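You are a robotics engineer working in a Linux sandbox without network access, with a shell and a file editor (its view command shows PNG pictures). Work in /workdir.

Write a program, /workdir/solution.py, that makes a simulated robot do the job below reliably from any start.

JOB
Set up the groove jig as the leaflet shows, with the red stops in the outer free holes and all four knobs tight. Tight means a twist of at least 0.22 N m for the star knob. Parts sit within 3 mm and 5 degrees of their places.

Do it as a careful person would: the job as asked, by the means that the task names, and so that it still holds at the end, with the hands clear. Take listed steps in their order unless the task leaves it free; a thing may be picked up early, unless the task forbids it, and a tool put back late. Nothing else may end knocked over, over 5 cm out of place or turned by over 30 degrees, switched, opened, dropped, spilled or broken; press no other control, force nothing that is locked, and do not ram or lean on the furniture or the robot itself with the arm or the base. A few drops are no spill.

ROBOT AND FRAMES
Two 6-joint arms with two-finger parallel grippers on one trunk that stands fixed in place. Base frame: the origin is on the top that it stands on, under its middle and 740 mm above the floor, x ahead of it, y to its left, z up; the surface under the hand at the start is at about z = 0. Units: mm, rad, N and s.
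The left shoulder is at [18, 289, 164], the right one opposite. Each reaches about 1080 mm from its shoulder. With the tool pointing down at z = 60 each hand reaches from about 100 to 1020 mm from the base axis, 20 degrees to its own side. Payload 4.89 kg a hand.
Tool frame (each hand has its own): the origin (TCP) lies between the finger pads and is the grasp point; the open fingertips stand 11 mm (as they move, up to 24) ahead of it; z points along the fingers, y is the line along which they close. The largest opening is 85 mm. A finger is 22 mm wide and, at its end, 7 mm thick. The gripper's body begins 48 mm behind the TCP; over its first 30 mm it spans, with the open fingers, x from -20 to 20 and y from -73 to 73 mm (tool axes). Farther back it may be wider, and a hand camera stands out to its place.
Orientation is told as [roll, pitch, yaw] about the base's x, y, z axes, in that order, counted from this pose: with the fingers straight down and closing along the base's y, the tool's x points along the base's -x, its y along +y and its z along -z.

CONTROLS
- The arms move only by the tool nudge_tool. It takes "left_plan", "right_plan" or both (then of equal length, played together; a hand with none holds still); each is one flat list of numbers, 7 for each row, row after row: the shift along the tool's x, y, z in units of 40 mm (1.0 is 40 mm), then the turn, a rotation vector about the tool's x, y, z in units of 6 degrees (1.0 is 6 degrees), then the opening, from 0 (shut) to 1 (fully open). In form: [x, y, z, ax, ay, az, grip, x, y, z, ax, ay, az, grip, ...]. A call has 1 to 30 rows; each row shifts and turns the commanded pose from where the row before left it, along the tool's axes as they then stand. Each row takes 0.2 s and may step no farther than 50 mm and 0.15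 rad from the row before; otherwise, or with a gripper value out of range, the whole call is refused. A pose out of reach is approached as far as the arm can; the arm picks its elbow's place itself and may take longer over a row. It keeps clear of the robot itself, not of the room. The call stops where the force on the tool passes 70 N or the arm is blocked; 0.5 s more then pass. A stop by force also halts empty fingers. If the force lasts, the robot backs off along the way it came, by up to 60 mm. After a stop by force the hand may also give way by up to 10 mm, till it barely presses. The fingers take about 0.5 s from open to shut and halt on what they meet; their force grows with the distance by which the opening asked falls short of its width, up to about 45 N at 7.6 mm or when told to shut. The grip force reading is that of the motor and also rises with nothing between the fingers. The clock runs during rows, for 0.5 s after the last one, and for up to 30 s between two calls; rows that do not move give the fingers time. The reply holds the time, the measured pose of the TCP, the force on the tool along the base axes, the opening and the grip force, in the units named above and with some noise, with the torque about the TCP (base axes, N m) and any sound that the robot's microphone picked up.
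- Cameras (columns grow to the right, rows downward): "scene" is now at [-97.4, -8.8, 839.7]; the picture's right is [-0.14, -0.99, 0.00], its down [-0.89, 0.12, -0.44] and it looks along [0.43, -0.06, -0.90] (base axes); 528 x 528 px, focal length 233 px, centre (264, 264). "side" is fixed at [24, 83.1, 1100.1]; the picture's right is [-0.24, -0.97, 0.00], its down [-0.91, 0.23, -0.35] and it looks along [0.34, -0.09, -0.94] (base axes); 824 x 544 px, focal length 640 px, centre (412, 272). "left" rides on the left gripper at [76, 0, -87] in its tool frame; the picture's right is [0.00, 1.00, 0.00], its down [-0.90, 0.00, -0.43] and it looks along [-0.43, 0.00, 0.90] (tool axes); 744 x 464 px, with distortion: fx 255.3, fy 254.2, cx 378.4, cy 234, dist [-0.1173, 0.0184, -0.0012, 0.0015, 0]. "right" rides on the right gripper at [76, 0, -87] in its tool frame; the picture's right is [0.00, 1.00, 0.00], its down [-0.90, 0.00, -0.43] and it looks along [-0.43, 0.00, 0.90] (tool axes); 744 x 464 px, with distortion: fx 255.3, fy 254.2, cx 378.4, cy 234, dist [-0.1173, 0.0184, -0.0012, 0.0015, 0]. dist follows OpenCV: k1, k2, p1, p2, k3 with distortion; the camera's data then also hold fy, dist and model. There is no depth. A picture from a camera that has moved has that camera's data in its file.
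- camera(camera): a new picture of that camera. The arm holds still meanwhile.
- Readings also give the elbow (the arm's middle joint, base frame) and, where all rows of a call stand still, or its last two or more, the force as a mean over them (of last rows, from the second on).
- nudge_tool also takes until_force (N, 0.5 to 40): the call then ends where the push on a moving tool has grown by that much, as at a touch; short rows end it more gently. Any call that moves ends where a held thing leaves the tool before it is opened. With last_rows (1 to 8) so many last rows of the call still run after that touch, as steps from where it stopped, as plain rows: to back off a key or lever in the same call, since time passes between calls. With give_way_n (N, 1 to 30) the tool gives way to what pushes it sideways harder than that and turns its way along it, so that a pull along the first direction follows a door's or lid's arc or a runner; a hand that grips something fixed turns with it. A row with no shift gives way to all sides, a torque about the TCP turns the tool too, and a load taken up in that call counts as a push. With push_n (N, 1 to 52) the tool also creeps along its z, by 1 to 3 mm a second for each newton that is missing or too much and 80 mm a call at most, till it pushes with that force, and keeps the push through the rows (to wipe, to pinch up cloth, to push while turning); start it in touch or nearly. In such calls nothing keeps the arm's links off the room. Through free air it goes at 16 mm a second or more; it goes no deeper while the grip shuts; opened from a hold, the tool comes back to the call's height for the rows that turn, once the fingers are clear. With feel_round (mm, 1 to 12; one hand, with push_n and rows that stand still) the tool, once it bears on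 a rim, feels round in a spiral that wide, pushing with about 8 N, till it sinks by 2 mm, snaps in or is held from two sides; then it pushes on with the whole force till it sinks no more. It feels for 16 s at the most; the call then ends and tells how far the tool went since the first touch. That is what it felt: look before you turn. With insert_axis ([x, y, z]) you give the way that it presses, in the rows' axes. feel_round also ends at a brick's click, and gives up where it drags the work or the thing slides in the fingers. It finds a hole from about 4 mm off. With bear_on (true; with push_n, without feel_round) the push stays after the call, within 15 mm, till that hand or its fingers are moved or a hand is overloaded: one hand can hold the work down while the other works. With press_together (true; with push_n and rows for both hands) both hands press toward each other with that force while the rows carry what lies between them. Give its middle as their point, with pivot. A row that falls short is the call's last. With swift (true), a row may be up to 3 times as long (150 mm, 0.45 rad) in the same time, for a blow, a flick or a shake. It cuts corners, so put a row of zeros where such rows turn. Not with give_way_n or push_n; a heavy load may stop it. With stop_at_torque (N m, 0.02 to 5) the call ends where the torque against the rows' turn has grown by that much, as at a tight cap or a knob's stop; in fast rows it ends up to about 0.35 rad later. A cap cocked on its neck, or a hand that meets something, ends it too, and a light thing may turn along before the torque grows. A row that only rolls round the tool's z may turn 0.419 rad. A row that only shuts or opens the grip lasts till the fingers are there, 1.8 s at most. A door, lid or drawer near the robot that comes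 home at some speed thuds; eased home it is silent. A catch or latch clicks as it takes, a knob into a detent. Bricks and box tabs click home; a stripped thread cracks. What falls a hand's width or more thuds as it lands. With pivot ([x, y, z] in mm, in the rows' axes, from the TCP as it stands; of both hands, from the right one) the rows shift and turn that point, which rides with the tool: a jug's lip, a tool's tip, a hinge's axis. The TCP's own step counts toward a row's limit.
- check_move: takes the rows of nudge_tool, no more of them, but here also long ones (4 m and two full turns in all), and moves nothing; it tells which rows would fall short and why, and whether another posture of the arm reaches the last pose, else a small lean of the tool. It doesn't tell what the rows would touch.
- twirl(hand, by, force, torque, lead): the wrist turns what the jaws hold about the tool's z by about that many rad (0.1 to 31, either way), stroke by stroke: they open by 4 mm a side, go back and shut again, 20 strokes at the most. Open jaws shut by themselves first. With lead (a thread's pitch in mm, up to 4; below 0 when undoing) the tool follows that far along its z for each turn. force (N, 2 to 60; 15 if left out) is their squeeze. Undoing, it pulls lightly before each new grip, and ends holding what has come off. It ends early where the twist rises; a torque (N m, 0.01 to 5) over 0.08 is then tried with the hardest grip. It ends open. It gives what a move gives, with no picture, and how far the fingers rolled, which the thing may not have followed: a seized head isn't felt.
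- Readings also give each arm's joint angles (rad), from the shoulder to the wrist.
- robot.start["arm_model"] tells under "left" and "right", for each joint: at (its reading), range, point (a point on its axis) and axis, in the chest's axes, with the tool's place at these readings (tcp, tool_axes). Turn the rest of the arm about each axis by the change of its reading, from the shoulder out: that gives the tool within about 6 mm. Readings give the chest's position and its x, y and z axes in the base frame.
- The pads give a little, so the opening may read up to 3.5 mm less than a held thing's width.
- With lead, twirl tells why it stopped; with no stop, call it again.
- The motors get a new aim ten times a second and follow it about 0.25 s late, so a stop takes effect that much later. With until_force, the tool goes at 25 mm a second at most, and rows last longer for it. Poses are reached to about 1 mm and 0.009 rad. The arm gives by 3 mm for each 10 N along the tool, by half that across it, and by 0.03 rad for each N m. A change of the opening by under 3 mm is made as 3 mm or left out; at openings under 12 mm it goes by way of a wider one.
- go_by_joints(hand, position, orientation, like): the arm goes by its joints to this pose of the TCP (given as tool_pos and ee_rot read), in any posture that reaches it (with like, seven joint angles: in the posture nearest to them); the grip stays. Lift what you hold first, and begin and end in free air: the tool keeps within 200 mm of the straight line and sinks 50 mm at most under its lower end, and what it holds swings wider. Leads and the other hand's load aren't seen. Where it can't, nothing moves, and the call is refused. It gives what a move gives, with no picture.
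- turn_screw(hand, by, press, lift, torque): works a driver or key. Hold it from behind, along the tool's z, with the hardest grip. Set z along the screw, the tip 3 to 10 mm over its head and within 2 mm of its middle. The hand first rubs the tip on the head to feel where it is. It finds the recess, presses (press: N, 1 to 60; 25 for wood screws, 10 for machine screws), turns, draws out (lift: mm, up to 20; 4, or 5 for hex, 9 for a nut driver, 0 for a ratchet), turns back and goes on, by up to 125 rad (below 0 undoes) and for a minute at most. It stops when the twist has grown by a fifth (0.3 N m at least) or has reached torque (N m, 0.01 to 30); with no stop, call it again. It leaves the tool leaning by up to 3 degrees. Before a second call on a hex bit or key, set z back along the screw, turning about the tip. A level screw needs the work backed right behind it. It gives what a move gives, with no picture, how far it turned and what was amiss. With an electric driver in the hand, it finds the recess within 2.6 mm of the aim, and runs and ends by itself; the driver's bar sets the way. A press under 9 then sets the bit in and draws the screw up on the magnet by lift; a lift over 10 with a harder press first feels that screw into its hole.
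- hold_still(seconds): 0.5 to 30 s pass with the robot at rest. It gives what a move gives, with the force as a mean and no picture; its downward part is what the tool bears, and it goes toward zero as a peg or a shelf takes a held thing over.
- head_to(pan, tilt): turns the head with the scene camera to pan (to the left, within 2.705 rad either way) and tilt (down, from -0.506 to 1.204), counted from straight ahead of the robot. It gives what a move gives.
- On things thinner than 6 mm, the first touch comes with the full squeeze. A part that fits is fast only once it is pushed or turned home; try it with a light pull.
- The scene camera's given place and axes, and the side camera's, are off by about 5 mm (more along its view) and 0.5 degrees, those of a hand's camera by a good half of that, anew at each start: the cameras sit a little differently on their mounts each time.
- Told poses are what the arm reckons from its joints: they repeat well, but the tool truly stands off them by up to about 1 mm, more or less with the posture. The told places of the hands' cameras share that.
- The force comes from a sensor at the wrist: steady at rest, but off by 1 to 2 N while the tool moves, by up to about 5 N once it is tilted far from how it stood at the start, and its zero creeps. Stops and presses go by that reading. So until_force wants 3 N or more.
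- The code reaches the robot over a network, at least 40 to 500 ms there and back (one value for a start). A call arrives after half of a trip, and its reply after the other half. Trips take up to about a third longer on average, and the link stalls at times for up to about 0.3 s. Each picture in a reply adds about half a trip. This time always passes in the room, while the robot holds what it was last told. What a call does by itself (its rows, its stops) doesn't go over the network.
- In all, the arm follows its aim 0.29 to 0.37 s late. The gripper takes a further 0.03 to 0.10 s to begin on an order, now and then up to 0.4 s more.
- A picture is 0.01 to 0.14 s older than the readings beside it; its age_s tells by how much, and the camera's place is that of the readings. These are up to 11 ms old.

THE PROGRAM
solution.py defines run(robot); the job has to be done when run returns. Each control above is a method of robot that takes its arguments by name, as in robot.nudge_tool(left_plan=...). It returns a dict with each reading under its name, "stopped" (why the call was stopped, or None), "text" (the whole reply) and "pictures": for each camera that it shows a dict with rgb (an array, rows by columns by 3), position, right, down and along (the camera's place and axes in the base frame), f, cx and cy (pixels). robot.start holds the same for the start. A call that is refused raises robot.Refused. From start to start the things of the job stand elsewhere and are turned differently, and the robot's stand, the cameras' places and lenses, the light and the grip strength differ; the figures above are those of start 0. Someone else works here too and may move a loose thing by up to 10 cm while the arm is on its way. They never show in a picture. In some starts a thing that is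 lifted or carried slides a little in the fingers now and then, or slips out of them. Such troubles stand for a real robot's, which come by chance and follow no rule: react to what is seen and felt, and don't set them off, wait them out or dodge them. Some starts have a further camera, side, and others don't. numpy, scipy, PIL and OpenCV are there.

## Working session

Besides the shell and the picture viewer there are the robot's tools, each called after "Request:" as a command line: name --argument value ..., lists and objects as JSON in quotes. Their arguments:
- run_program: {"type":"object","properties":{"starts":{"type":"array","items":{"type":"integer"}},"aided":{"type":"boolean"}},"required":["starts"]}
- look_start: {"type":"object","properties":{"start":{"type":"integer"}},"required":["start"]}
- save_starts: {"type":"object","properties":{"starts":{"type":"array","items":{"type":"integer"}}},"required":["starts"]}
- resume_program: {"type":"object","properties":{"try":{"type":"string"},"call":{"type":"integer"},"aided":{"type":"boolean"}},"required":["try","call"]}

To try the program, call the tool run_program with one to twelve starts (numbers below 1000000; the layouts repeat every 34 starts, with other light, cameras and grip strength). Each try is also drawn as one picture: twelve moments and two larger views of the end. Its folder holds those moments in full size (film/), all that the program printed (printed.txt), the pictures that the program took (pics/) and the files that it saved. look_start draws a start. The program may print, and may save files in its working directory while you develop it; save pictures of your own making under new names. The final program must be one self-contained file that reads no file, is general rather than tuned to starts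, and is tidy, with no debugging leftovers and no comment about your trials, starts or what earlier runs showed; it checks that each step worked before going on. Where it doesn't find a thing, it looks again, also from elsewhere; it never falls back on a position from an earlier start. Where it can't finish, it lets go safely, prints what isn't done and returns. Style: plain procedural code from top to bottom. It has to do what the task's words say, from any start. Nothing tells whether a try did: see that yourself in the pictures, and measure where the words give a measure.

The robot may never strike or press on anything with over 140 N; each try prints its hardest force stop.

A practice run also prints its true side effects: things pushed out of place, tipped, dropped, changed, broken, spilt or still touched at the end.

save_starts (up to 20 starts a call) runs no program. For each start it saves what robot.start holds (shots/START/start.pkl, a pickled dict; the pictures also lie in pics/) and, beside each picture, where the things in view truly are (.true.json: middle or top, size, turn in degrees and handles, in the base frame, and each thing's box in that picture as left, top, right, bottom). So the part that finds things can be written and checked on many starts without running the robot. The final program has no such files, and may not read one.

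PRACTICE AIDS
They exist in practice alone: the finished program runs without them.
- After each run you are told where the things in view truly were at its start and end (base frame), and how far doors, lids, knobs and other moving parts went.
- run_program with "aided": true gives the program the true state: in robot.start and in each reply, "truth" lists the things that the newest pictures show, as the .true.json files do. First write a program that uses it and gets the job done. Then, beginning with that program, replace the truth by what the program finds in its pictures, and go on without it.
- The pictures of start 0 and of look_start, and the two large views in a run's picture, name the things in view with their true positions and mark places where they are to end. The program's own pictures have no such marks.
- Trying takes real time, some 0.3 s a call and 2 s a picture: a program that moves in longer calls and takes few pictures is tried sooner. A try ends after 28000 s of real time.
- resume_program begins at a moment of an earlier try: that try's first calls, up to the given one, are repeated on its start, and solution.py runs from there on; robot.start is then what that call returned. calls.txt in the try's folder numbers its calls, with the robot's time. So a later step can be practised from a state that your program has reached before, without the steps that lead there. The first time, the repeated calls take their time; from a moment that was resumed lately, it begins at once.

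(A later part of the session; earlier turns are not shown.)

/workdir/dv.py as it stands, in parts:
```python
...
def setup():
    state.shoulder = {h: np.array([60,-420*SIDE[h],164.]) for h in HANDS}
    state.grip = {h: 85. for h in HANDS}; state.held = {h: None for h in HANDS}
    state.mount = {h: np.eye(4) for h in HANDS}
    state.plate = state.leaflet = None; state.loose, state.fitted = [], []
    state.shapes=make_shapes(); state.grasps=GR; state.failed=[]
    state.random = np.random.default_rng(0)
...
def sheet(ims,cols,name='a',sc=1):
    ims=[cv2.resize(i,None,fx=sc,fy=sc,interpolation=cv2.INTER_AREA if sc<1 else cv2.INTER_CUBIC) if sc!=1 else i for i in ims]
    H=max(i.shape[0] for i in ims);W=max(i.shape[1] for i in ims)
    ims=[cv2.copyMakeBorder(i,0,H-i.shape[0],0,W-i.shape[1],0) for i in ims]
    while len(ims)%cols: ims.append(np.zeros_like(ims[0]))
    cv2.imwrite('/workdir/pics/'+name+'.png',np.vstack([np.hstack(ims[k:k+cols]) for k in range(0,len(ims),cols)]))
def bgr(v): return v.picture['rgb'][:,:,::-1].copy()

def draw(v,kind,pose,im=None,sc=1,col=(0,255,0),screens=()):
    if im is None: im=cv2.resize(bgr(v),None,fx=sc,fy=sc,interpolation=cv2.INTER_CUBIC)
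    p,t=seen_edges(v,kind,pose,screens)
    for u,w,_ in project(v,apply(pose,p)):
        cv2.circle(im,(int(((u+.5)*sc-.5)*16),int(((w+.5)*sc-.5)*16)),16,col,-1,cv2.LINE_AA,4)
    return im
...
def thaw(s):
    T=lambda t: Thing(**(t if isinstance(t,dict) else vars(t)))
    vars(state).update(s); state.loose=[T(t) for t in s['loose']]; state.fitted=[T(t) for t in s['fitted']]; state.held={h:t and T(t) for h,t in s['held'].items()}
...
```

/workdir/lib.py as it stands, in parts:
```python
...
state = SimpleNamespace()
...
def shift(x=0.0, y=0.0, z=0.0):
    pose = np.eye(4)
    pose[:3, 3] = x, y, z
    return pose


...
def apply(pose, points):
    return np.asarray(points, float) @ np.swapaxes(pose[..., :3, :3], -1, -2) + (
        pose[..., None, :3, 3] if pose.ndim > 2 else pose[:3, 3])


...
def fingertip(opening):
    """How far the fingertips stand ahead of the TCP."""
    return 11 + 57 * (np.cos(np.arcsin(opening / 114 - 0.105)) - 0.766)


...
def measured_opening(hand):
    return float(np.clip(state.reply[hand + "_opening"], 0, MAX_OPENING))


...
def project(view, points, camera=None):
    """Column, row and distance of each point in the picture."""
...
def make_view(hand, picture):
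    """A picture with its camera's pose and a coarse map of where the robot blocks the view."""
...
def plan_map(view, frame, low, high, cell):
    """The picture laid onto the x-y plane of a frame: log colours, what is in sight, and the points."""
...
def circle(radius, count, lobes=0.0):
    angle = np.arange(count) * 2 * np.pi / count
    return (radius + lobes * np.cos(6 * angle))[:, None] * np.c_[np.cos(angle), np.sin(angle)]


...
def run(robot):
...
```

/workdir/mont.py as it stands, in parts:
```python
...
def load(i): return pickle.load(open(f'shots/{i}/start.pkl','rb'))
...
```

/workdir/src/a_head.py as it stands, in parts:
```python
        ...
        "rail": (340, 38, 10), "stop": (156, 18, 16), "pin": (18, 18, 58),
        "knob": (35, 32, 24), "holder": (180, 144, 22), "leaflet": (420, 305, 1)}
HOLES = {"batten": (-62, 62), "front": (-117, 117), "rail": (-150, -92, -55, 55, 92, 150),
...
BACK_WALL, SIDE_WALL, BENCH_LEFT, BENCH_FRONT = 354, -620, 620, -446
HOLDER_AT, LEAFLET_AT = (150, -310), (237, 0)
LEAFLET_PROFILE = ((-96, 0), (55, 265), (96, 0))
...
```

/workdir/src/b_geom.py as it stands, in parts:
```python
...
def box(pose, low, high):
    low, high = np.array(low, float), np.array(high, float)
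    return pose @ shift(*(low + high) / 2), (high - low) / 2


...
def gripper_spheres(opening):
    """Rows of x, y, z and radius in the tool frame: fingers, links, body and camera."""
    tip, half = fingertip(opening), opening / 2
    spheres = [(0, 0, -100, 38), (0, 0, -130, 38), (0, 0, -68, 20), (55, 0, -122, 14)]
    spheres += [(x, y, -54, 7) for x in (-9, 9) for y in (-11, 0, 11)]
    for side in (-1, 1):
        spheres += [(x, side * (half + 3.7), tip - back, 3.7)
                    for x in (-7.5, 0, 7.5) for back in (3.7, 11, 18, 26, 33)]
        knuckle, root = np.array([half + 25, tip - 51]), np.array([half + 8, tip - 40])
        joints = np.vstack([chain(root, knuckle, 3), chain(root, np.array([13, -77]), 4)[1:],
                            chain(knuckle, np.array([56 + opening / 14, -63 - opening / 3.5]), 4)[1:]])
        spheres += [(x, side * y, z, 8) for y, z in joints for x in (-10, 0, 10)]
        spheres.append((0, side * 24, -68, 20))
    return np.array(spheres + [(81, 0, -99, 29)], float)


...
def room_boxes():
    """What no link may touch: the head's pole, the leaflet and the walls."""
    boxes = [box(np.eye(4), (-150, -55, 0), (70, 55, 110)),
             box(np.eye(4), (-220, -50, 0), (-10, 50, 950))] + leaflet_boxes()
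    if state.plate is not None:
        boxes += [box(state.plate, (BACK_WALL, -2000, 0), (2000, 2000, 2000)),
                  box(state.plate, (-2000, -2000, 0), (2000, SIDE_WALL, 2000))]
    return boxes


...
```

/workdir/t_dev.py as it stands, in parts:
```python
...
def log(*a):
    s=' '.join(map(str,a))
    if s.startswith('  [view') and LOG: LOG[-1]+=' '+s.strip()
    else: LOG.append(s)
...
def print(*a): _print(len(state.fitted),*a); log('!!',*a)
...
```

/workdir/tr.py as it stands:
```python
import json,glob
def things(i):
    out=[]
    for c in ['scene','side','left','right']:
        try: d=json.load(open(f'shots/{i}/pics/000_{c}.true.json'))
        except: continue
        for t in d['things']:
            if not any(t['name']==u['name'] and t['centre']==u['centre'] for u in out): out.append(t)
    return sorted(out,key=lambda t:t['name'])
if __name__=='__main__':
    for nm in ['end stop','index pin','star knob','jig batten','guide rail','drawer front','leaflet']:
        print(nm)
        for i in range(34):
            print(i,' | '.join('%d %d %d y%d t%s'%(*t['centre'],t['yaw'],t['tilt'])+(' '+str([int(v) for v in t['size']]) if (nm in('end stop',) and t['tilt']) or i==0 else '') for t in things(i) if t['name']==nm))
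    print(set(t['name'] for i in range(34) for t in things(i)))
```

```bash
cd /workdir; f=runs/018_start102/log.txt; sed -n '2,6p' $f | cut -c1-200; grep -A12 -m2 '^# .* knob' $f | tail -13 | cut -c1-220; sed -n '/^# .* stop/,$p' $f | cut -c1-200; grep -h -E 'torque [0-9]' runs/018*/log.txt; grep -h 'end t=' runs/018*/log.txt
```

```text
b(281,-332,10|1.00|0.94) b(202,-264,10|1.00|0.92) f(439,368,9|1.00|0.74) p(425,-563,29|1.00|0.73) p(462,33,29|1.00|0.75) r(269,199,5|1.00|0.77) r(410,273,5|1.00|0.79) k(333,-456,12|1.00|0.62) k(449,-4
# 53 batten t=64 real=95 [view 17]
pick batten right [ 281. -332.    0.] 1.0 [ 0.3  0.3 -0.1] 0.003 tilt 0.17 cost 0.51
  NO GRASP stopped in row 11 (right hand): the force on the tool changed by as much as was asked; the commanded pose now lies on the row's line, as far along as the tool got 56.5 [ 0.3 -0.6 12.8]
!! Trying again: the right hand got no grip on the batten. [view 18]
# 234 knob t=508 real=457 [view 50]
pick knob right [ 449. -462.    0.] 0.87 [-0.4  0.4 -0. ] 0.013 tilt 0.0 cost 0.01
  grasp 31.9 [ 0.6  1.  -0.7] [0.2, 0.4, -0.3] [view 51]
  held 0.65 0.65 [-0.47 -0.59  0.45] [ 0.001 -0.001 -0.   ]
  plate 1.0 4 [-0.   -0.09 -0.01] 0.0 [view 52]
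  held 0.69 0.69 [-0.12 -0.1   0.44] [ 0.    -0.002 -0.001]
  plate 1.0 6 [-0.   -0.12 -0.02] 0.0
  stud stopped in row 11 (r [0.3 0.3 6.6] [-0.2   0.2  -0.8   0.06  0.06  0.03]
  twirl None 17.977 [283.7 124.7  79.8]
  twirl None 15.708 [283.5 124.2  77.4]
  twirl the twist at the wrist rose to the torque asked for 3.979 [283.6 124.2  77.1]
  torque 32.3 0.004:-0.20 0.011:0.12 0.028:0.26 0.045:0.37 0.065:0.15 0.084:0.47 [view 53]
  plate 1.0 21 [-0.34 -0.02 -0.  ] 0.2
# 326 stop t=1138 real=930 [view 64]
pick stop right [ 496. -336.   22.] 1.0 [-0.   0.2 -0. ] 0.002 tilt 0.0 cost 0.84
  grasp 18.1 [-0.4  0.   0.5] [0.4, 1.4, 0.2] [view 65]
  held 0.63 0.63 [-0.04 -0.45 -0.77] [ 0.001 -0.013  0.001]
  plate 1.0 34 [-0. -0.  0.] 0.8 [view 66]
  held 0.79 0.79 [-0.71 -0.29  1.41] [ 0.    -0.012 -0.   ]
  plate 1.0 33 [-0.21 -0.    0.02] 0.8
  lower None [ 0.7 -0.4  1. ] [ 2.3   0.5   3.6  -0.11  0.12  0.01]
  lower None [ 0.8 -0.5  0.8] [ 0.7   1.1   3.1  -0.06  0.13  0.07]
  seat stopped in row 6 (ri [ 1.2 -0.6  0.1] [4.7  0.1  1.3  0.04 0.35 0.  ] [view 67]
  plate 1.0 49 [-0.15 -0.02  0.01] 0.7
  seated 1.0 46 [-0.58 -0.05 -0.48] [0.8 0.7]
# 346 stop t=1169 real=963 [view 68]
pick stop right [ 496. -286.   22.] 0.95 [-0.1  0.1 -0. ] 0.003 tilt 0.0 cost 0.82
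  grasp 18.1 [0.2 0.7 0.3] [0.0, 0.5, 1.2]
  STOP 354 stopped in row 6 (right hand): the held thing left the tool; the commanded pose is now the measured one
!! Trying again: the stop slipped out of the right hand.
SEARCH stop [view 69]
s(494,-286,39|1.00|1.00) [view 70]
pick stop right [ 494. -286.   31.] 0.9 [-2.5 -0.2 -3.8] 0.011 tilt 0.01 cost 0.82
  grasp 18.1 [0.1 0.7 0.6] [0.1, 0.6, 0.0] [view 71]
  held 0.47 0.4 [-11.2    0.36  24.64] [-0.001  0.075 -0.002]
  plate 0.0 0 [0. 0. 0.] 0.0 [view 72]
  held 0.5 0.5 [0.36 0.2  0.02] [-0.001  0.007 -0.001]
  plate 0.0 0 [0. 0. 0.] 0.0
  lower None [ 0.5 -0.5 -0.5] [ 0.    0.    0.8  -0.02 -0.01  0.  ]
  seat None [ 0.4 -0.6 -4.5] [ 0.6   0.9  -0.7  -0.09  0.13 -0.01] [view 73]
  plate 1.0 11 [-0.   -0.01  0.01] 0.0
  seated 0.55 30 [-1.13 -1.4  -0.06] [1.7 1.9]
!! The jig is set up, with all four knobs tight.
# 381 end t=1212 real=995
  torque 32.3 0.004:-0.20 0.011:0.12 0.028:0.26 0.045:0.37 0.065:0.15 0.084:0.47 [view 53]
  torque 32.0 0.004:-0.11 0.010:0.06 0.025:0.51 [view 52]
  torque 32.9 0.003:0.05 0.010:-0.18 0.025:0.07 0.042:0.29 0.067:0.10 0.082:0.57 [view 62]
  torque 32.9 0.006:0.48 [view 54]
  torque 32.0 0.004:-0.41 0.009:0.00 0.026:0.53 [view 54]
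# 381 end t=1212 real=995
# 425 end t=1306 real=1077
# 474 end t=1119 real=923
# 452 end t=1391 real=1144
# 295 end t=654 real=575
# 405 end t=1196 real=955
```

```bash
cd /workdir && grep -h -B1 'NO GRASP' runs/018*/log.txt | cut -c1-170; grep -h -E 'STOP|SOUND' runs/018*/log.txt | cut -c1-200; sed -n '/^# .* knob/,$p' runs/018_start106/log.txt | grep -v -E 'plate|twirl|grasp' | cut -c1-150 | head -60
```

```text
pick batten right [ 281. -332.    0.] 1.0 [ 0.3  0.3 -0.1] 0.003 tilt 0.17 cost 0.51
  NO GRASP stopped in row 11 (right hand): the force on the tool changed by as much as was asked; the commanded pose now lies on the row's line, as far along as the tool 
--
pick batten right [ 342. -364.    0.] 1.0 [ 0.1  0.1 -0.1] 0.0 tilt 0.0 cost 0.29
  NO GRASP stopped in row 11 (right hand): the force on the tool changed by as much as was asked; the commanded pose now lies on the row's line, as far along as the tool 
--
pick batten right [ 492. -347.   -0.] 1.0 [-0.3 -0.2  0.1] 0.0 tilt 0.0 cost 0.54
  NO GRASP stopped in row 12 (right hand): the force on the tool changed by as much as was asked; the commanded pose now lies on the row's line, as far along as the tool 
--
pick batten right [ 492. -347.    0.] 1.0 [-0.9  0.  -0.1] 0.0 tilt 0.0 cost 0.83
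  NO GRASP stopped in row 12 (right hand): the force on the tool changed by as much as was asked; the commanded pose now lies on the row's line, as far along as the tool 
--
pick batten right [ 491. -347.   -0.] 1.0 [0.7 0.1 0.1] 0.0 tilt 0.0 cost 1.11
  NO GRASP stopped in row 12 (right hand): the force on the tool changed by as much as was asked; the commanded pose now lies on the row's line, as far along as the tool 
--
pick knob right [ 159. -369.    0.] 0.65 [-0.7  0.7  0. ] 0.002 tilt 0.7 cost 2.93
  NO GRASP fell short 51.5 [ 1.5  0.6 55.5]
  STOP 354 stopped in row 6 (right hand): the held thing left the tool; the commanded pose is now the measured one
  STOP 4 stopped in row 13 (right hand): the arm was blocked (forearm on something outside); the commanded pose is now the measured one
  STOP 261 stopped in row 1 (right hand): the held thing left the tool; the commanded pose is now the measured one
  STOP 78 stopped in row 6 (right hand): the held thing left the tool; the commanded pose is now the measured one
# 205 knob t=354 real=325 [view 45]
pick knob right [ 385. -454.   -0.] 0.87 [0.2 0.5 0. ] 0.003 tilt 0.0 cost 0.01
  held 0.79 0.79 [-1.93  0.05 -1.16] [-0.    -0.018  0.004]
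!! Trying again: the knob has slid in the fingers. [view 47]
  held 0.83 0.83 [-0.17 -0.21  0.21] [ 0.    -0.007  0.001]
  put down [485.5 143.1   8.9] True [view 48]
pick knob left [486. 143.   0.] 0.87 [ 0.3 -3.1 -0. ] 0.001 tilt 0.0 cost 0.0
  held 0.56 0.56 [-0.52 -0.29  0.37] [ 0.001 -0.002 -0.002]
  held 0.67 0.67 [-0.24  0.44  0.51] [-0.001 -0.003  0.001]
  stud stopped in row 9 (le [0.9 0.7 7.1] [ 1.7  -0.9  -5.1   0.05 -0.14  0.  ]
  seated 0.8 39 [ 0.06  0.14 -0.42] [0.4 0.4]
# 251 knob t=608 real=524 [view 52]
pick knob right [ 252. -526.   -0.] 0.98 [-0.4 -0.7  0. ] 0.015 tilt 0.17 cost 0.12
  STOP 261 stopped in row 1 (right hand): the held thing left the tool; the commanded pose is now the measured one
  NO WAY right [ 303. -573.   53.] stopped in row 1 (right hand): the held thing left the tool; the commanded pose is now the measured one
!! Trying again: the knob slipped out of the right hand. [view 53]
pick knob right [ 489. -618.   -0.] 0.75 [ 0.1  0.3 -0. ] 0.034 tilt 0.17 cost 0.13
  held 0.49 0.49 [-0.58 -0.06 -0.07] [0.    0.002 0.001]
  put down [ 449.3 -562.3   12. ] True [view 55]
pick knob right [ 449. -562.    0.] 0.88 [-0.5  0.5 -0. ] 0.002 tilt 0.0 cost 0.0
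  held 0.8 0.8 [-2.26 -0.03 -1.53] [ 0.    -0.022  0.001]
  held 0.82 0.82 [-0.04 -0.24  0.11] [ 0.    -0.002  0.001]
!! Trying again: the knob has slid in the fingers. [view 58]
  held 0.82 0.82 [0.05 0.24 0.1 ] [-0.    -0.001  0.   ]
  put down [235.4  57.7   8.9] True [view 59]
pick knob left [235.  58.   0.] 0.88 [-0.8 -2.8 -0. ] 0.005 tilt 0.0 cost 0.0
  held 0.67 0.67 [-0.25 -0.12  0.72] [ 0.     0.003 -0.002]
  held 0.77 0.77 [-0.62 -0.05  0.08] [ 0.    -0.007 -0.001]
  stud stopped in row 11 (l [0.9 0.5 6.8] [-0.1  -0.8   0.4   0.08 -0.09  0.  ]
  torque 32.9 0.003:0.05 0.010:-0.18 0.025:0.07 0.042:0.29 0.067:0.10 0.082:0.57 [view 62]
  seated 0.89 44 [ 0.05  0.05 -1.02] [1. 1.]
# 329 knob t=900 real=745
SEARCH knob [view 63] [view 64] [view 65] [view 66] [view 67]
s(546,-386,30|1.00|0.93) s(519,-245,8|1.00|0.76) k(672,-530,27|0.98|0.57) [view 68]
pick knob right [ 670. -529.   16.] 0.87 [ 18.6  -2.  -15.6] 0.211 tilt 0.17 cost 0.07
!! Trying again: the knob does not lie as it was thought to. [view 69]
pick knob right [ 688. -531.   -0.] 0.88 [-0.1  0.2 -0. ] 0.004 tilt 0.0 cost 0.0
  held 0.61 0.52 [ 6.3  -0.11 -0.12] [-0.    -0.381 -0.001]
!! Trying again: the knob has slid in the fingers. [view 71]
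  held 0.0 0.0 [-0.1   0.01 -0.15] [ 0. -0. -0.]
  put down [ 413.3 -305.7   16.3] True [view 72]
pick knob right [ 413. -306.    0.] 0.91 [-11.4  -1.   -0. ] 0.108 tilt 0.0 cost 0.0
!! Trying again: the knob does not lie as it was thought to. [view 73]
pick knob right [ 402. -307.   -0.] 0.9 [-0.1 -0.  -0. ] 0.005 tilt 0.0 cost 0.0
  held 0.57 0.52 [11.9   0.19 -7.56] [ 0.    -0.274 -0.   ]
!! Trying again: the knob has slid in the fingers.
  put down [ 450.6 -225.7   74.8] False [view 75]
pick knob right [ 454. -226.   63.] 0.56 [ 1.  -1.4  0.1] 0.058 tilt 0.27 cost 0.15
  held 0.39 0.0 [4.01 0.17 4.29] [-0.    -0.196  0.   ]
!! Trying again: the knob has slid in the fingers. [view 77]
  held 0.41 0.41 [0.52 0.14 0.54] [-0.     0.004 -0.002]
  put down [ 408.7 -316.9   21.8] False [view 78]
pick knob right [ 409. -317.   10.] 0.95 [-7.5  2.6 -9.8] 0.023 tilt 0.0 cost 0.0
!! Trying again: the knob does not lie as it was thought to. [view 79]
pick knob right [ 401. -314.   -0.] 0.87 [-0.   0.1  0. ] 0.004 tilt 0.0 cost 0.0
  held 0.58 0.58 [-0.01  0.13  0.07] [-0.    -0.001  0.   ]
  held 0.59 0.51 [ 2.63 -0.01 -1.68] [-0.    -0.212 -0.002]
!! Trying again: the knob has slid in the fingers. [view 82]
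  held 0.51 0.51 [1.37 0.1  1.13] [0.    0.01  0.001]
  put down [ 416.4 -334.3   15.1] True [view 83]
```

```bash
cd /workdir && cat >> dv.py <<'EOF'
_D={}
def at(run,i):
    """view i of a t_dev run, with the state as it was then"""
    d=glob.glob('/workdir/runs/%s'%run)[0]
    if d not in _D: _D[d]=pickle.load(open(d+'/data3.pkl','rb'))
    tag,h,pic,rep,st=_D[d][i]; setup(); thaw(pickle.loads(st)); state.reply=rep
    return make_view(h,pic)
def marked(run,i,sc=1,all=True):
    v=at(run,i); im=cv2.resize(bgr(v),None,fx=sc,fy=sc,interpolation=cv2.INTER_CUBIC)
    for t in (state.loose+state.fitted)*all: draw(v,t.kind,t.pose,im,sc)
    t=state.held[v.hand]
    if t and all: draw(v,t.kind,v.tool@t.in_hand,im,sc,(0,255,255))
    cv2.putText(im,'%s %d'%(run[-3:],i),(5,20),0,.6,(0,255,255),2); return im
EOF
cat > mv.py <<'EOF'
import sys
from dv import *
# mv.py cols scale marks run:i ...
sheet([marked('*'.join(a.split(':')[0].split('_')),int(a.split(':')[1]),float(sys.argv[2]),int(sys.argv[3])) for a in sys.argv[4:]],int(sys.argv[1]))
EOF
grep -l 'blocked' runs/018*/log.txt; head -32 runs/018_start117/log.txt | cut -c1-110,165-230; grep -B2 -A3 'NO GRASP' runs/018_start110/log.txt | cut -c1-110,165-230
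```

```text
runs/018_start104/log.txt
  [view 0] [view 1] [view 2] [view 3] [view 4] [view 5] [view 6] [view 7] [view 8] [view 9] [view 10] [view 11
b(492,-347,9|1.00|0.97) b(308,-151,9|1.00|0.90) f(374,509,9|1.00|0.87) p(238,-315,29|1.00|0.87) p(437,-27,27|-2) k(316,-319,12|1.00|0.82) s(497,-235,30|1.00|0.94) s(497,-185,30
# 55 batten t=68 real=88 [view 17]
pick pin right [466. -27.  27.] 0.82 [-0.3 -1.4 -0. ] 0.013 tilt 0.13 cost 0.54
  grasp 17.2 [-0.2  0.1  0.7] [0.2, 0.2, 0.7] [view 18]
  held 0.87 0.87 [-0.2  -0.38 -0.18] [ 0.001 -0.005  0.001]
  put down [188.   18.6   9.5] True [view 19]
pick batten right [ 308. -151.   -0.] 1.0 [-0.2 -0.   0.1] 0.001 tilt 0.0 cost 0.32
  grasp 36.0 [ 0.2 -0.2  0.4] [0.3, 0.4, 0.7]
  STOP 78 stopped in row 6 (right hand): the held thing left the tool; the commanded pose is now the measured 
!! Trying again: the batten slipped out of the right hand. [view 20]
pick batten right [ 492. -347.   -0.] 1.0 [-0.3 -0.2  0.1] 0.0 tilt 0.0 cost 0.54
  NO GRASP stopped in row 12 (right hand): the force on the tool changed by as much as was asked; the commande tool got 56.5 [ 0.7  0.6 10.2]
!! Trying again: the right hand got no grip on the batten. [view 21]
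pick batten right [ 305. -151.   -0.] 1.0 [ 0.2 -1.   0.1] 0.004 tilt 0.0 cost 0.32
  grasp 36.0 [ 0.3 -0.3  0.6] [-0.7, -0.3, 3.9] [view 22]
  held 0.9 0.9 [-0.28  0.31 -0.39] [-0.    -0.006  0.   ]
  plate 1.0 77 [ 0.43 -0.08 -0.02] 0.1 [view 23]
  held 0.95 0.95 [ 0.38 -0.12 -0.13] [ 0. -0. -0.]
  plate 0.99 76 [ 0.23 -0.21  0.1 ] 0.1
  lower None [-0.5 -0.1 -0.2] [-0.1  0.   0.   0.   0.   0. ]
  seat stopped in row 6 (ri [-0.   0.2  0.3] [ 0.    0.1   1.6  -0.13  0.21  0.06] [view 24]
  plate 0.97 120 [ 0.33 -0.3   0.05] 0.2
  seated 0.75 63 [-0.05  0.38  0.16] [0.5 0.3]
# 107 batten t=168 real=166 [view 25]
pick batten right [ 492. -347.    0.] 1.0 [-0.9  0.  -0.1] 0.0 tilt 0.0 cost 0.83
  NO GRASP stopped in row 12 (right hand): the force on the tool changed by as much as was asked; the commande tool got 56.0 [ 0.9  0.1 10.4]
!! Trying again: the right hand got no grip on the batten. [view 26]
pick batten right [ 491. -347.   -0.] 1.0 [0.7 0.1 0.1] 0.0 tilt 0.0 cost 1.11
  NO GRASP stopped in row 12 (right hand): the force on the tool changed by as much as was asked; the commande tool got 45.5 [-0.3 -0.8 10.6]
!! Trying again: the right hand got no grip on the batten. [view 27]
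pick batten right [ 491. -347.    0.] 1.0 [0.  0.1 0. ] 0.001 tilt 0.0 cost 1.28
# 53 batten t=68 real=86 [view 17]
pick batten right [ 342. -364.    0.] 1.0 [ 0.1  0.1 -0.1] 0.0 tilt 0.0 cost 0.29
  NO GRASP stopped in row 11 (right hand): the force on the tool changed by as much as was asked; the commande tool got 55.9 [ 0.4  0.3 13. ]
!! Trying again: the right hand got no grip on the batten. [view 18]
pick batten right [ 342. -364.   -0.] 1.0 [0. 0. 0.] 0.0 tilt 0.0 cost 0.57
!! Trying again: the batten does not lie as it was thought to.
```

```bash
cd /workdir && python3 mv.py 2 1 1 018_102:17 018_110:17 018_117:25 018_110:18 && echo ok
```

```text
ok
```

View /workdir/pics/a.png

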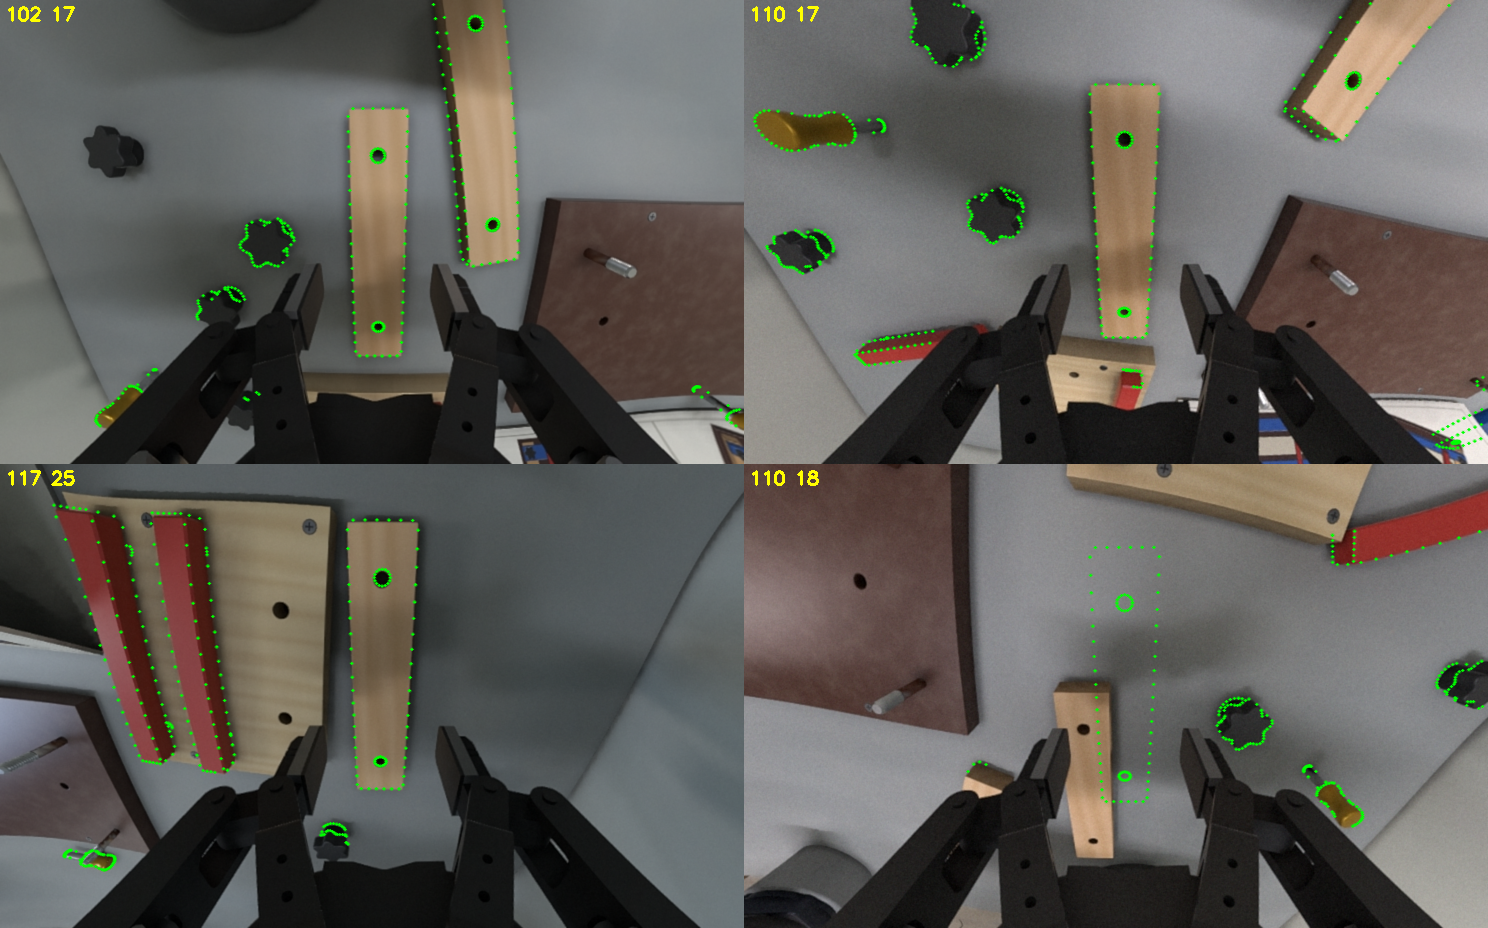

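```bash
cd /workdir && cat > d1.py <<'EOF'
from dv import *
ims=[]
for r,i in (('018*117',25),('018*102',64),('018*110',16),('018*123',16),('018*104',16),('018*106',16)):
    v=at(r,i); c,s,p=plan_map(v,state.plate@shift(z=22),(30,-430),(280,-190),.6)
    im=np.clip(np.exp(c)-6,0,255).astype(np.uint8)[:,:,::-1].copy(); im=cv2.convertScaleAbs(im,alpha=1.4)
    for x in (60,240): cv2.line(im,(0,int((x-30)/.6)),(400,int((x-30)/.6)),(0,255,0))
    for y in (-395,-225): cv2.line(im,(int((y+430)/.6),0),(int((y+430)/.6),420),(0,255,0))
    ims.append(im)
sheet(ims,3)
EOF
python3 d1.py && echo ok; head -8 runs/018_start104/calls.txt; python3 - <<'EOF'
import pickle,glob
for n in (2,4,8,26):
    s=pickle.load(open('/workdir/shots/%d/start.pkl'%n,'rb')); print(n,s['left_tool_pos'],s['right_tool_pos'],s['right_elbow'])
EOF
```

```text
ok
1 1.3 s nudge_tool
2 2.6 s nudge_tool
3 2.7 s check_move
4 6.6 s nudge_tool
5 6.7 s check_move
6 8.0 s nudge_tool
7 8.0 s check_move
8 11.6 s nudge_tool
2 [457.6, 324.8, 325.1] [532.1, -177.1, 326.0] [79.9, -408.0, 587.9]
4 [553.5, 91.8, 315.3] [290.6, -610.4, 288.5] [-24.0, -211.9, 525.0]
8 [558.3, 53.3, 265.6] [292.4, -615.4, 266.4] [-20.9, -215.9, 527.9]
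26 [474.8, 8.0, 274.7] [458.0, -456.6, 321.5] [-42.0, -364.9, 572.8]
```

View /workdir/pics/a.png

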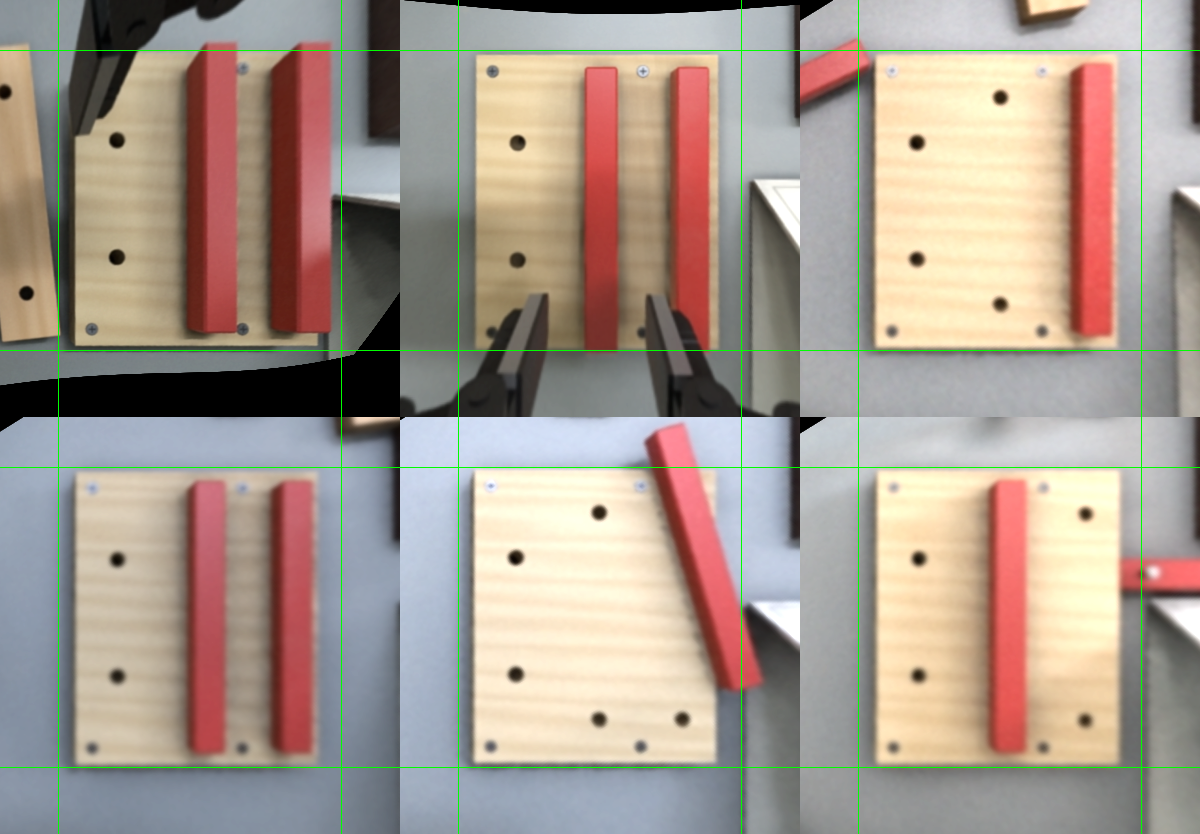

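```bash
cd /workdir && cat > d1.py <<'EOF'
from dv import *
ims=[]
for r,i in (('018*110',17),('018*117',26)):
    v=at(r,i); o=measured_opening(v.hand); tip=fingertip(o); sc=5
    im=cv2.convertScaleAbs(cv2.resize(bgr(v),None,fx=sc,fy=sc,interpolation=cv2.INTER_CUBIC),alpha=2.2)
    for back in (0,10,20,30,40):
        for out in (0,7.5,15):
            for s in (-1,1):
                u,w,_=project(v,apply(v.tool,(11,s*(o/2+out),tip-back)))
                cv2.circle(im,(int((u+.5)*sc),int((w+.5)*sc)),3,(0,255,0) if out<10 else (0,0,255),-1)
    ims.append(im[240*sc:400*sc,230*sc:380*sc])
sheet(ims,2)
v=at('018*117',26); print(v.tool.round(2), measured_opening(v.hand), state.plate[:2,3])
v=at('018*117',27); print(v.tool.round(2), measured_opening(v.hand))
EOF
python3 d1.py
```

```text
[[-9.900e-01 -1.100e-01 -0.000e+00  5.047e+02]
 [-1.100e-01  9.900e-01  0.000e+00 -3.458e+02]
 [ 0.000e+00  0.000e+00 -1.000e+00  8.050e+01]
 [ 0.000e+00  0.000e+00  0.000e+00  1.000e+00]] 46.0 [346.37635111  74.31577153]
[[-9.900e-01 -1.100e-01  0.000e+00  4.468e+02]
 [-1.100e-01  9.900e-01  1.000e-02 -3.514e+02]
 [-0.000e+00  0.000e+00 -1.000e+00  8.030e+01]
 [ 0.000e+00  0.000e+00  0.000e+00  1.000e+00]] 56.0
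```

View /workdir/pics/a.png

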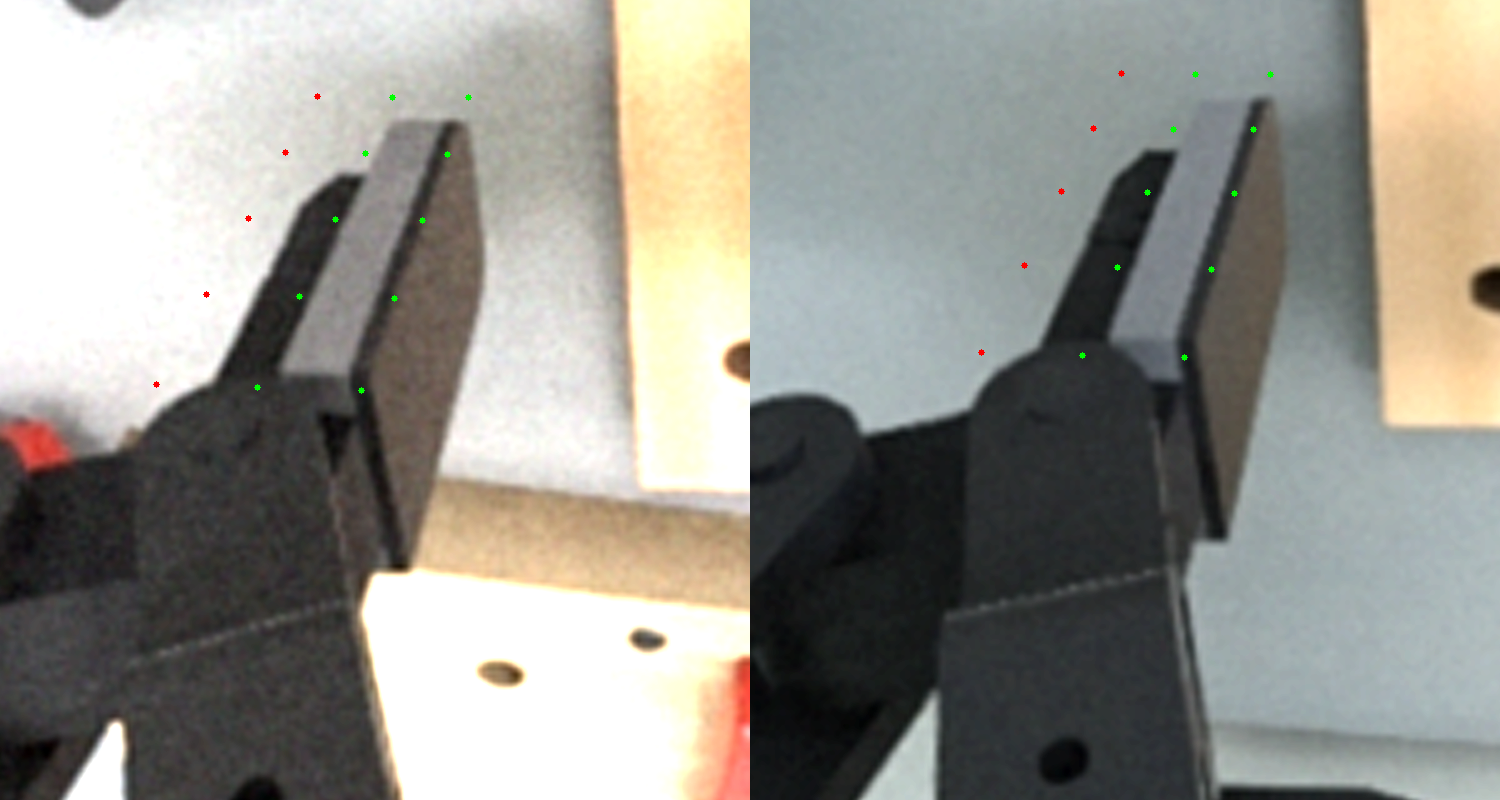

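```bash
cd /workdir && python3 - <<'EOF'
def sub(f,a,b):
    s=open(f).read(); assert s.count(a)==1,(f,a); open(f,'w').write(s.replace(a,b))
sub('src/b_geom.py','''        knuckle, root =''','''        spheres += [(x, side * (half + 10), tip - back, 3.7) for x in (-4, 4) for back in (11.5, 18, 25, 32)]
        knuckle, root =''')
sub('src/a_head.py','"holder": (180, 144, 22)','"holder": (176, 147, 22)')
sub('src/a_head.py','(150, -310), (237, 0)','(150, -312), (237, 0)')
sub('src/b_geom.py','''    if state.plate is not None:
        boxes += [box(state.plate, (BACK_WALL, -2000, 0), (2000, 2000, 2000)),
                  box(state.plate, (-2000, -2000, 0), (2000, SIDE_WALL, 2000))]
    return boxes
''','''    frame = shift(340, 90) if state.plate is None else state.plate
    return boxes + [box(frame, (BACK_WALL, -2000, 0), (2000, 2000, 2000)),
                    box(frame, (-2000, -2000, 0), (2000, SIDE_WALL, 2000))]
''')
sub('src/b_geom.py','''"""What no link may touch: the head's pole, the leaflet and the walls."""''','''"""What no link may touch: the head's pole, the leaflet and the walls (taken as near until the jig is found)."""''')
EOF
tail -32 runs/018_start123/log.txt | grep -v '!!' | cut -c1-150; tail -24 runs/018_start117/log.txt | grep -v '!!'| cut -c1-150; python3 mv.py 3 .66 1 018_106:69 018_106:70 018_106:73 018_106:74 018_106:75 018_106:80 018_102:69 018_102:70 018_102:71 018_102:72 018_102:73 018_106:52
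```

```text
  stud stopped in row 12 (r [ 0.5 -0.   7.2] [ 0.7   0.7   0.9  -0.05  0.06 -0.01]
  twirl None 17.977 [ 456.7 -126.1   80.2]
  twirl None 15.708 [ 457.9 -126.6   77.8]
  twirl the twist at the wrist rose to the torque asked for 4.363 [ 457.9 -125.9   76.8] [view 60]
  plate 0.92 37 [ 0.05  0.   -0.  ] 0.2
  seated 0.88 43 [-0.04  0.1   0.14] [0.2 0.2]
# 312 knob t=1064 real=852
SEARCH knob [view 61] [view 62] [view 63] [view 64] [view 65]
s(546,-286,30|1.00|0.91) s(546,-236,30|1.00|0.86) k(159,-369,12|1.00|0.87)
  NO WAY left [ 164. -371.   83.] False
  NO WAY left [ 163. -365.   83.] False
  NO WAY left [ 163. -365.   83.] False
  NO WAY left [ 164. -371.   83.] False
pick knob right [ 159. -369.    0.] 0.65 [-0.7  0.7  0. ] 0.002 tilt 0.7 cost 2.93
  NO GRASP fell short 51.5 [ 1.5  0.6 55.5]
  NO WAY left [ 163. -370.   83.] False
  NO WAY left [ 162. -365.   83.] False
  NO WAY left [ 162. -365.   83.] False
  NO WAY left [ 163. -370.   83.] False
pick knob right [ 158. -368.    0.] 0.65 [0. 0. 0.] 0.0 tilt 0.7 cost 3.53
# 405 end t=1196 real=955
  seated 0.8 37 [ 0.03  0.   -0.05] [0.1 0.1]
# 278 knob t=613 real=535
  NO WAY left [ 101. -278.   84.] False
  NO WAY left [ 101. -278.   84.] False
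  NO WAY left [ 101. -278.   84.] False
  NO WAY left [ 101. -278.   84.] False
  NO WAY left [ 101. -278.   84.] False
  NO WAY left [ 101. -278.   84.] False
  NO WAY left [ 101. -278.   84.] False
  NO WAY left [ 101. -278.   84.] False
  NO WAY left [ 101. -278.   84.] False
  NO WAY left [ 101. -278.   84.] False
# 295 end t=654 real=575
```

View /workdir/pics/a.png

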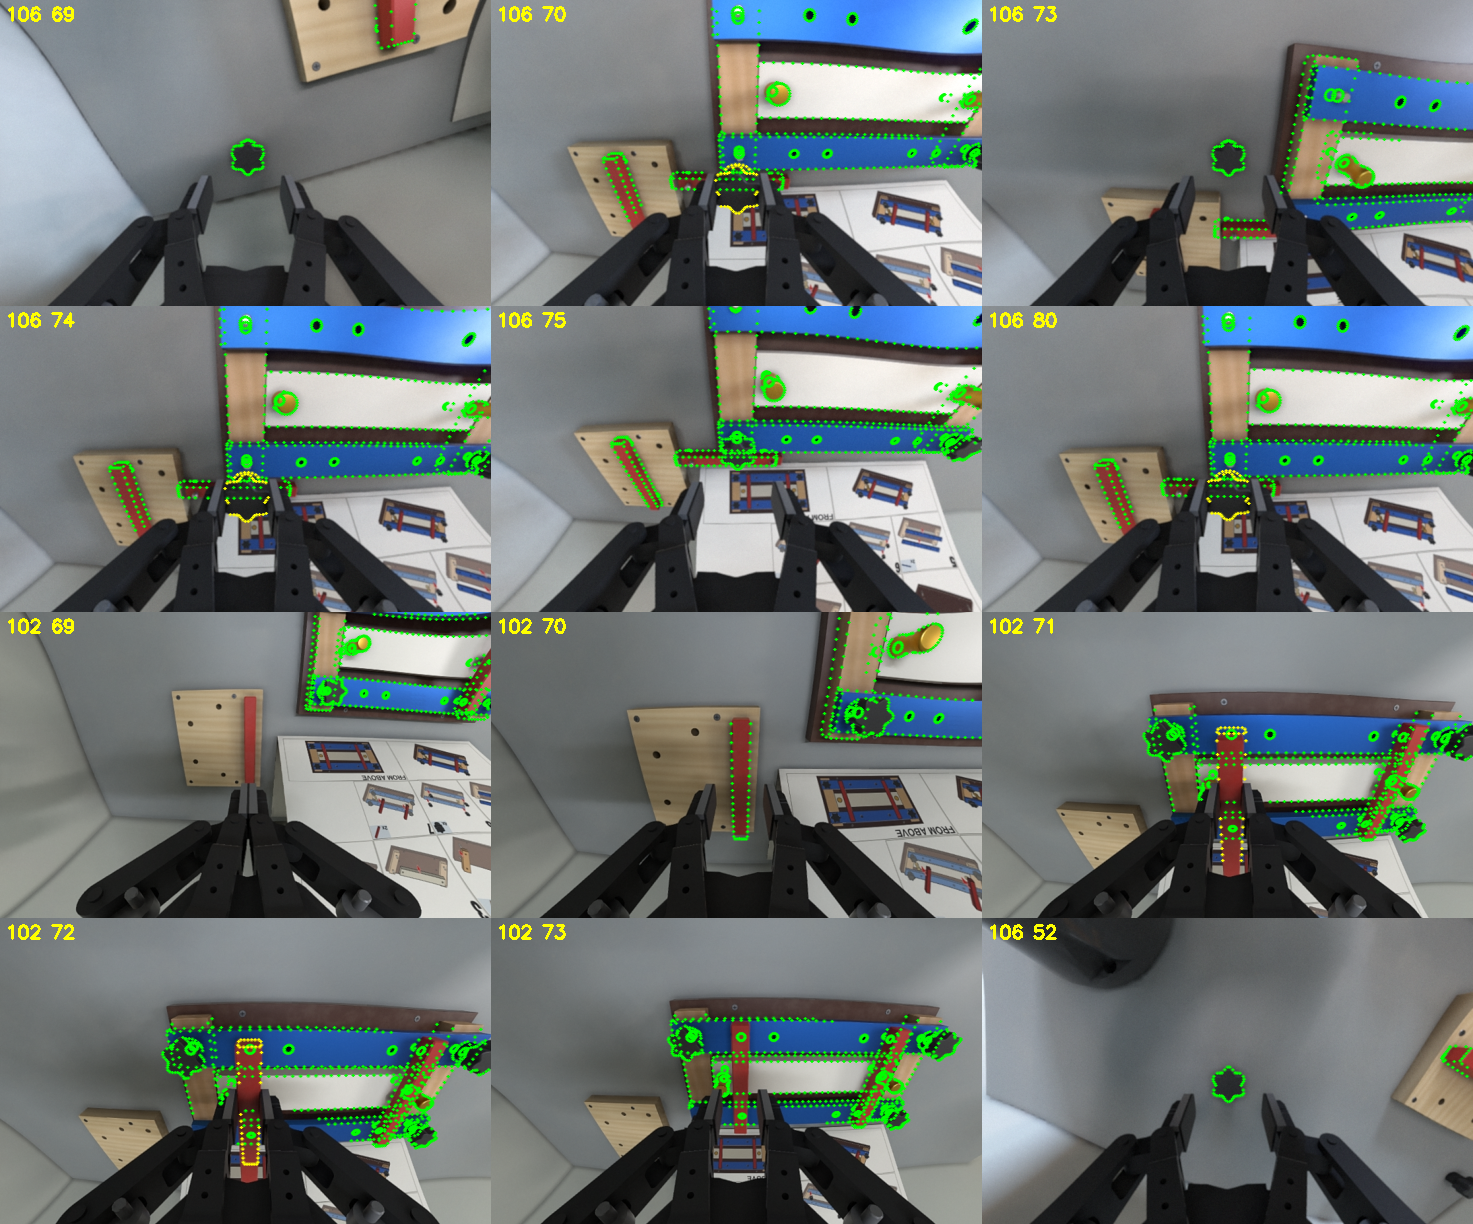

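```bash
cd /workdir && cat > hl.py <<'EOF'
import sys,re,glob
for f in sorted(glob.glob('runs/%s*/log.txt'%sys.argv[1])):
    out=[];first=False
    for l in open(f):
        if l.startswith('pick'): w=l.split(); out.append('\n' * (len(out)%6==0)+w[1][0]+w[2][0].upper()); first=True
        if l.startswith('  held'):
            n=[float(x) for x in re.findall(r'-?\d+\.\d*',l)]
            if first or max(map(abs,n[2:5]))>1: out[-1]+=' %.1f(%.1f,%.1f,%d)'%(n[0],n[2],n[4],n[6]*1000)
            first=False
        if l.startswith('  lower') and ('stopped' in l): out[-1]+=' X'
        if l.startswith('  STOP'): out[-1:]=[''.join(out[-1:])+' SLIP']
    print(f.split('/')[1],' | '.join(out))
EOF
python3 hl.py 018
```

```text
018_start102 
bR | bR 0.9(0.2,-0.3,-5) | bR 1.0(0.2,0.4,1) | fL 0.9(0.6,-0.1,-4) | pL 0.7(0.1,-0.4,9) | pR 0.8(-0.0,-0.1,1) | 
rL 1.0(0.7,-0.5,0) | rL 1.0(0.4,-0.4,-2) | kR 0.6(-0.3,0.8,0) | kR 0.7(-0.5,0.5,-1) | kL 0.8(-0.6,0.4,-3) | kR 0.9(-0.1,-0.0,-2) | 
kR 0.6(-0.2,0.6,2) | sR 0.6(-0.0,-0.8,-13) 0.8(-0.7,1.4,-12) | sR SLIP | sR 0.5(-11.2,24.6,75)
018_start104  SLIP | bR 0.9(-0.3,0.1,-3) | bR 1.0(0.3,0.2,-8) | fL 0.9(-0.2,-0.7,-2) | pR 0.7(0.1,-0.3,7) | pR 0.9(0.2,1.1,0) | 
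rL 1.0(0.3,-0.5,-6) | rL 1.0(0.2,-0.8,1) | kL 0.7(-0.6,0.5,0) | kL 0.6(-0.1,0.3,-1) | kL 0.6(-0.0,0.4,11) | kR 0.7(-0.4,0.6,2) | 
kL 0.6(0.2,0.4,7) | kR 0.6(-0.5,0.6,0) | sR 1.0(0.2,0.3,-2) | sL | sL 0.9(0.3,0.2,-1)
018_start106 
bR 0.9(0.5,-0.6,2) | bR 1.0(0.1,-0.5,-3) | fL 0.9(0.1,0.2,-2) | pR 0.5(0.1,-0.2,5) | pR 0.7(0.1,-0.0,6) | rL 1.0(0.5,-0.8,-2) | 
rL 1.0(0.9,-0.7,-1) | kR 0.8(-1.9,-1.2,-18) | kL 0.6(-0.5,0.4,-2) | kR SLIP | kR 0.5(-0.6,-0.1,2) | kR 0.8(-2.3,-1.5,-22) | 
kL 0.7(-0.2,0.7,3) | kR | kR 0.6(6.3,-0.1,-381) | kR | kR 0.6(11.9,-7.6,-274) | kR 0.4(4.0,4.3,-196) | 
kR | kR 0.6(-0.0,0.1,-1) 0.6(2.6,-1.7,-212) 0.5(1.4,1.1,10) | kR 0.6(7.0,-0.7,-424) 0.4(5.3,-15.0,288) | kR | kR 0.8(-1.8,-0.6,-16)
018_start110 
bR | bR | bR 0.9(-0.4,0.1,-2) | bR 0.9(0.3,0.2,-6) | fL 0.9(0.8,-0.3,-1) | pR 0.7(0.1,-0.4,9) | 
pR 0.7(-0.3,-0.7,7) | rL 1.0(0.6,-0.5,-1) | rL 1.0(0.2,-0.1,-1) | kR 0.6(-0.5,0.2,-2) | kR 0.6(-0.7,0.2,-4) | kR 0.8(-0.4,0.5,-6) | 
kR 0.6(-0.6,0.6,-3) | kR 0.8(0.3,0.5,0) | kR 0.6(-0.3,0.0,-1) | sR 0.8(-1.2,2.2,-24) 0.6(1.3,-0.3,14) 0.8(0.3,6.8,-133) 0.7(-0.5,-1.8,-15) 0.8(-0.7,-1.6,-16) | sR 1.0(-0.2,-0.4,-9) | sL 0.8(-0.4,0.1,0)
018_start117 
pR 0.9(-0.2,-0.2,-5) | bR SLIP | bR | bR 0.9(-0.3,-0.4,-6) | bR | bR | 
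bR 1.0(1.0,0.1,-9) | fL 0.9(0.8,0.3,1) | pR 0.5(0.4,-0.1,18) | pR 0.6(-0.1,-0.8,-25) | rL 1.0(0.5,2.7,4) | rL 1.0(1.5,0.2,-65) | 
kR 0.7(-0.5,0.5,-3)
018_start123 
bR 0.9(-0.0,-0.3,-3) | bR 1.0(0.2,-0.1,-14) | fL 0.9(0.2,-0.1,-3) | pR 0.6(0.2,-0.1,2) | pR 0.6(-0.1,-0.5,7) | rL 1.0(0.6,-0.6,5) | 
rL 0.9(0.8,-0.4,-1) | kR 0.6(-0.3,0.9,1) | kR 0.6(-0.3,0.3,4) | kR 0.6(0.1,0.6,2) | kR 0.6(-0.1,0.4,4) | kR 0.6(-0.2,0.4,0) | 
kR | kR
```

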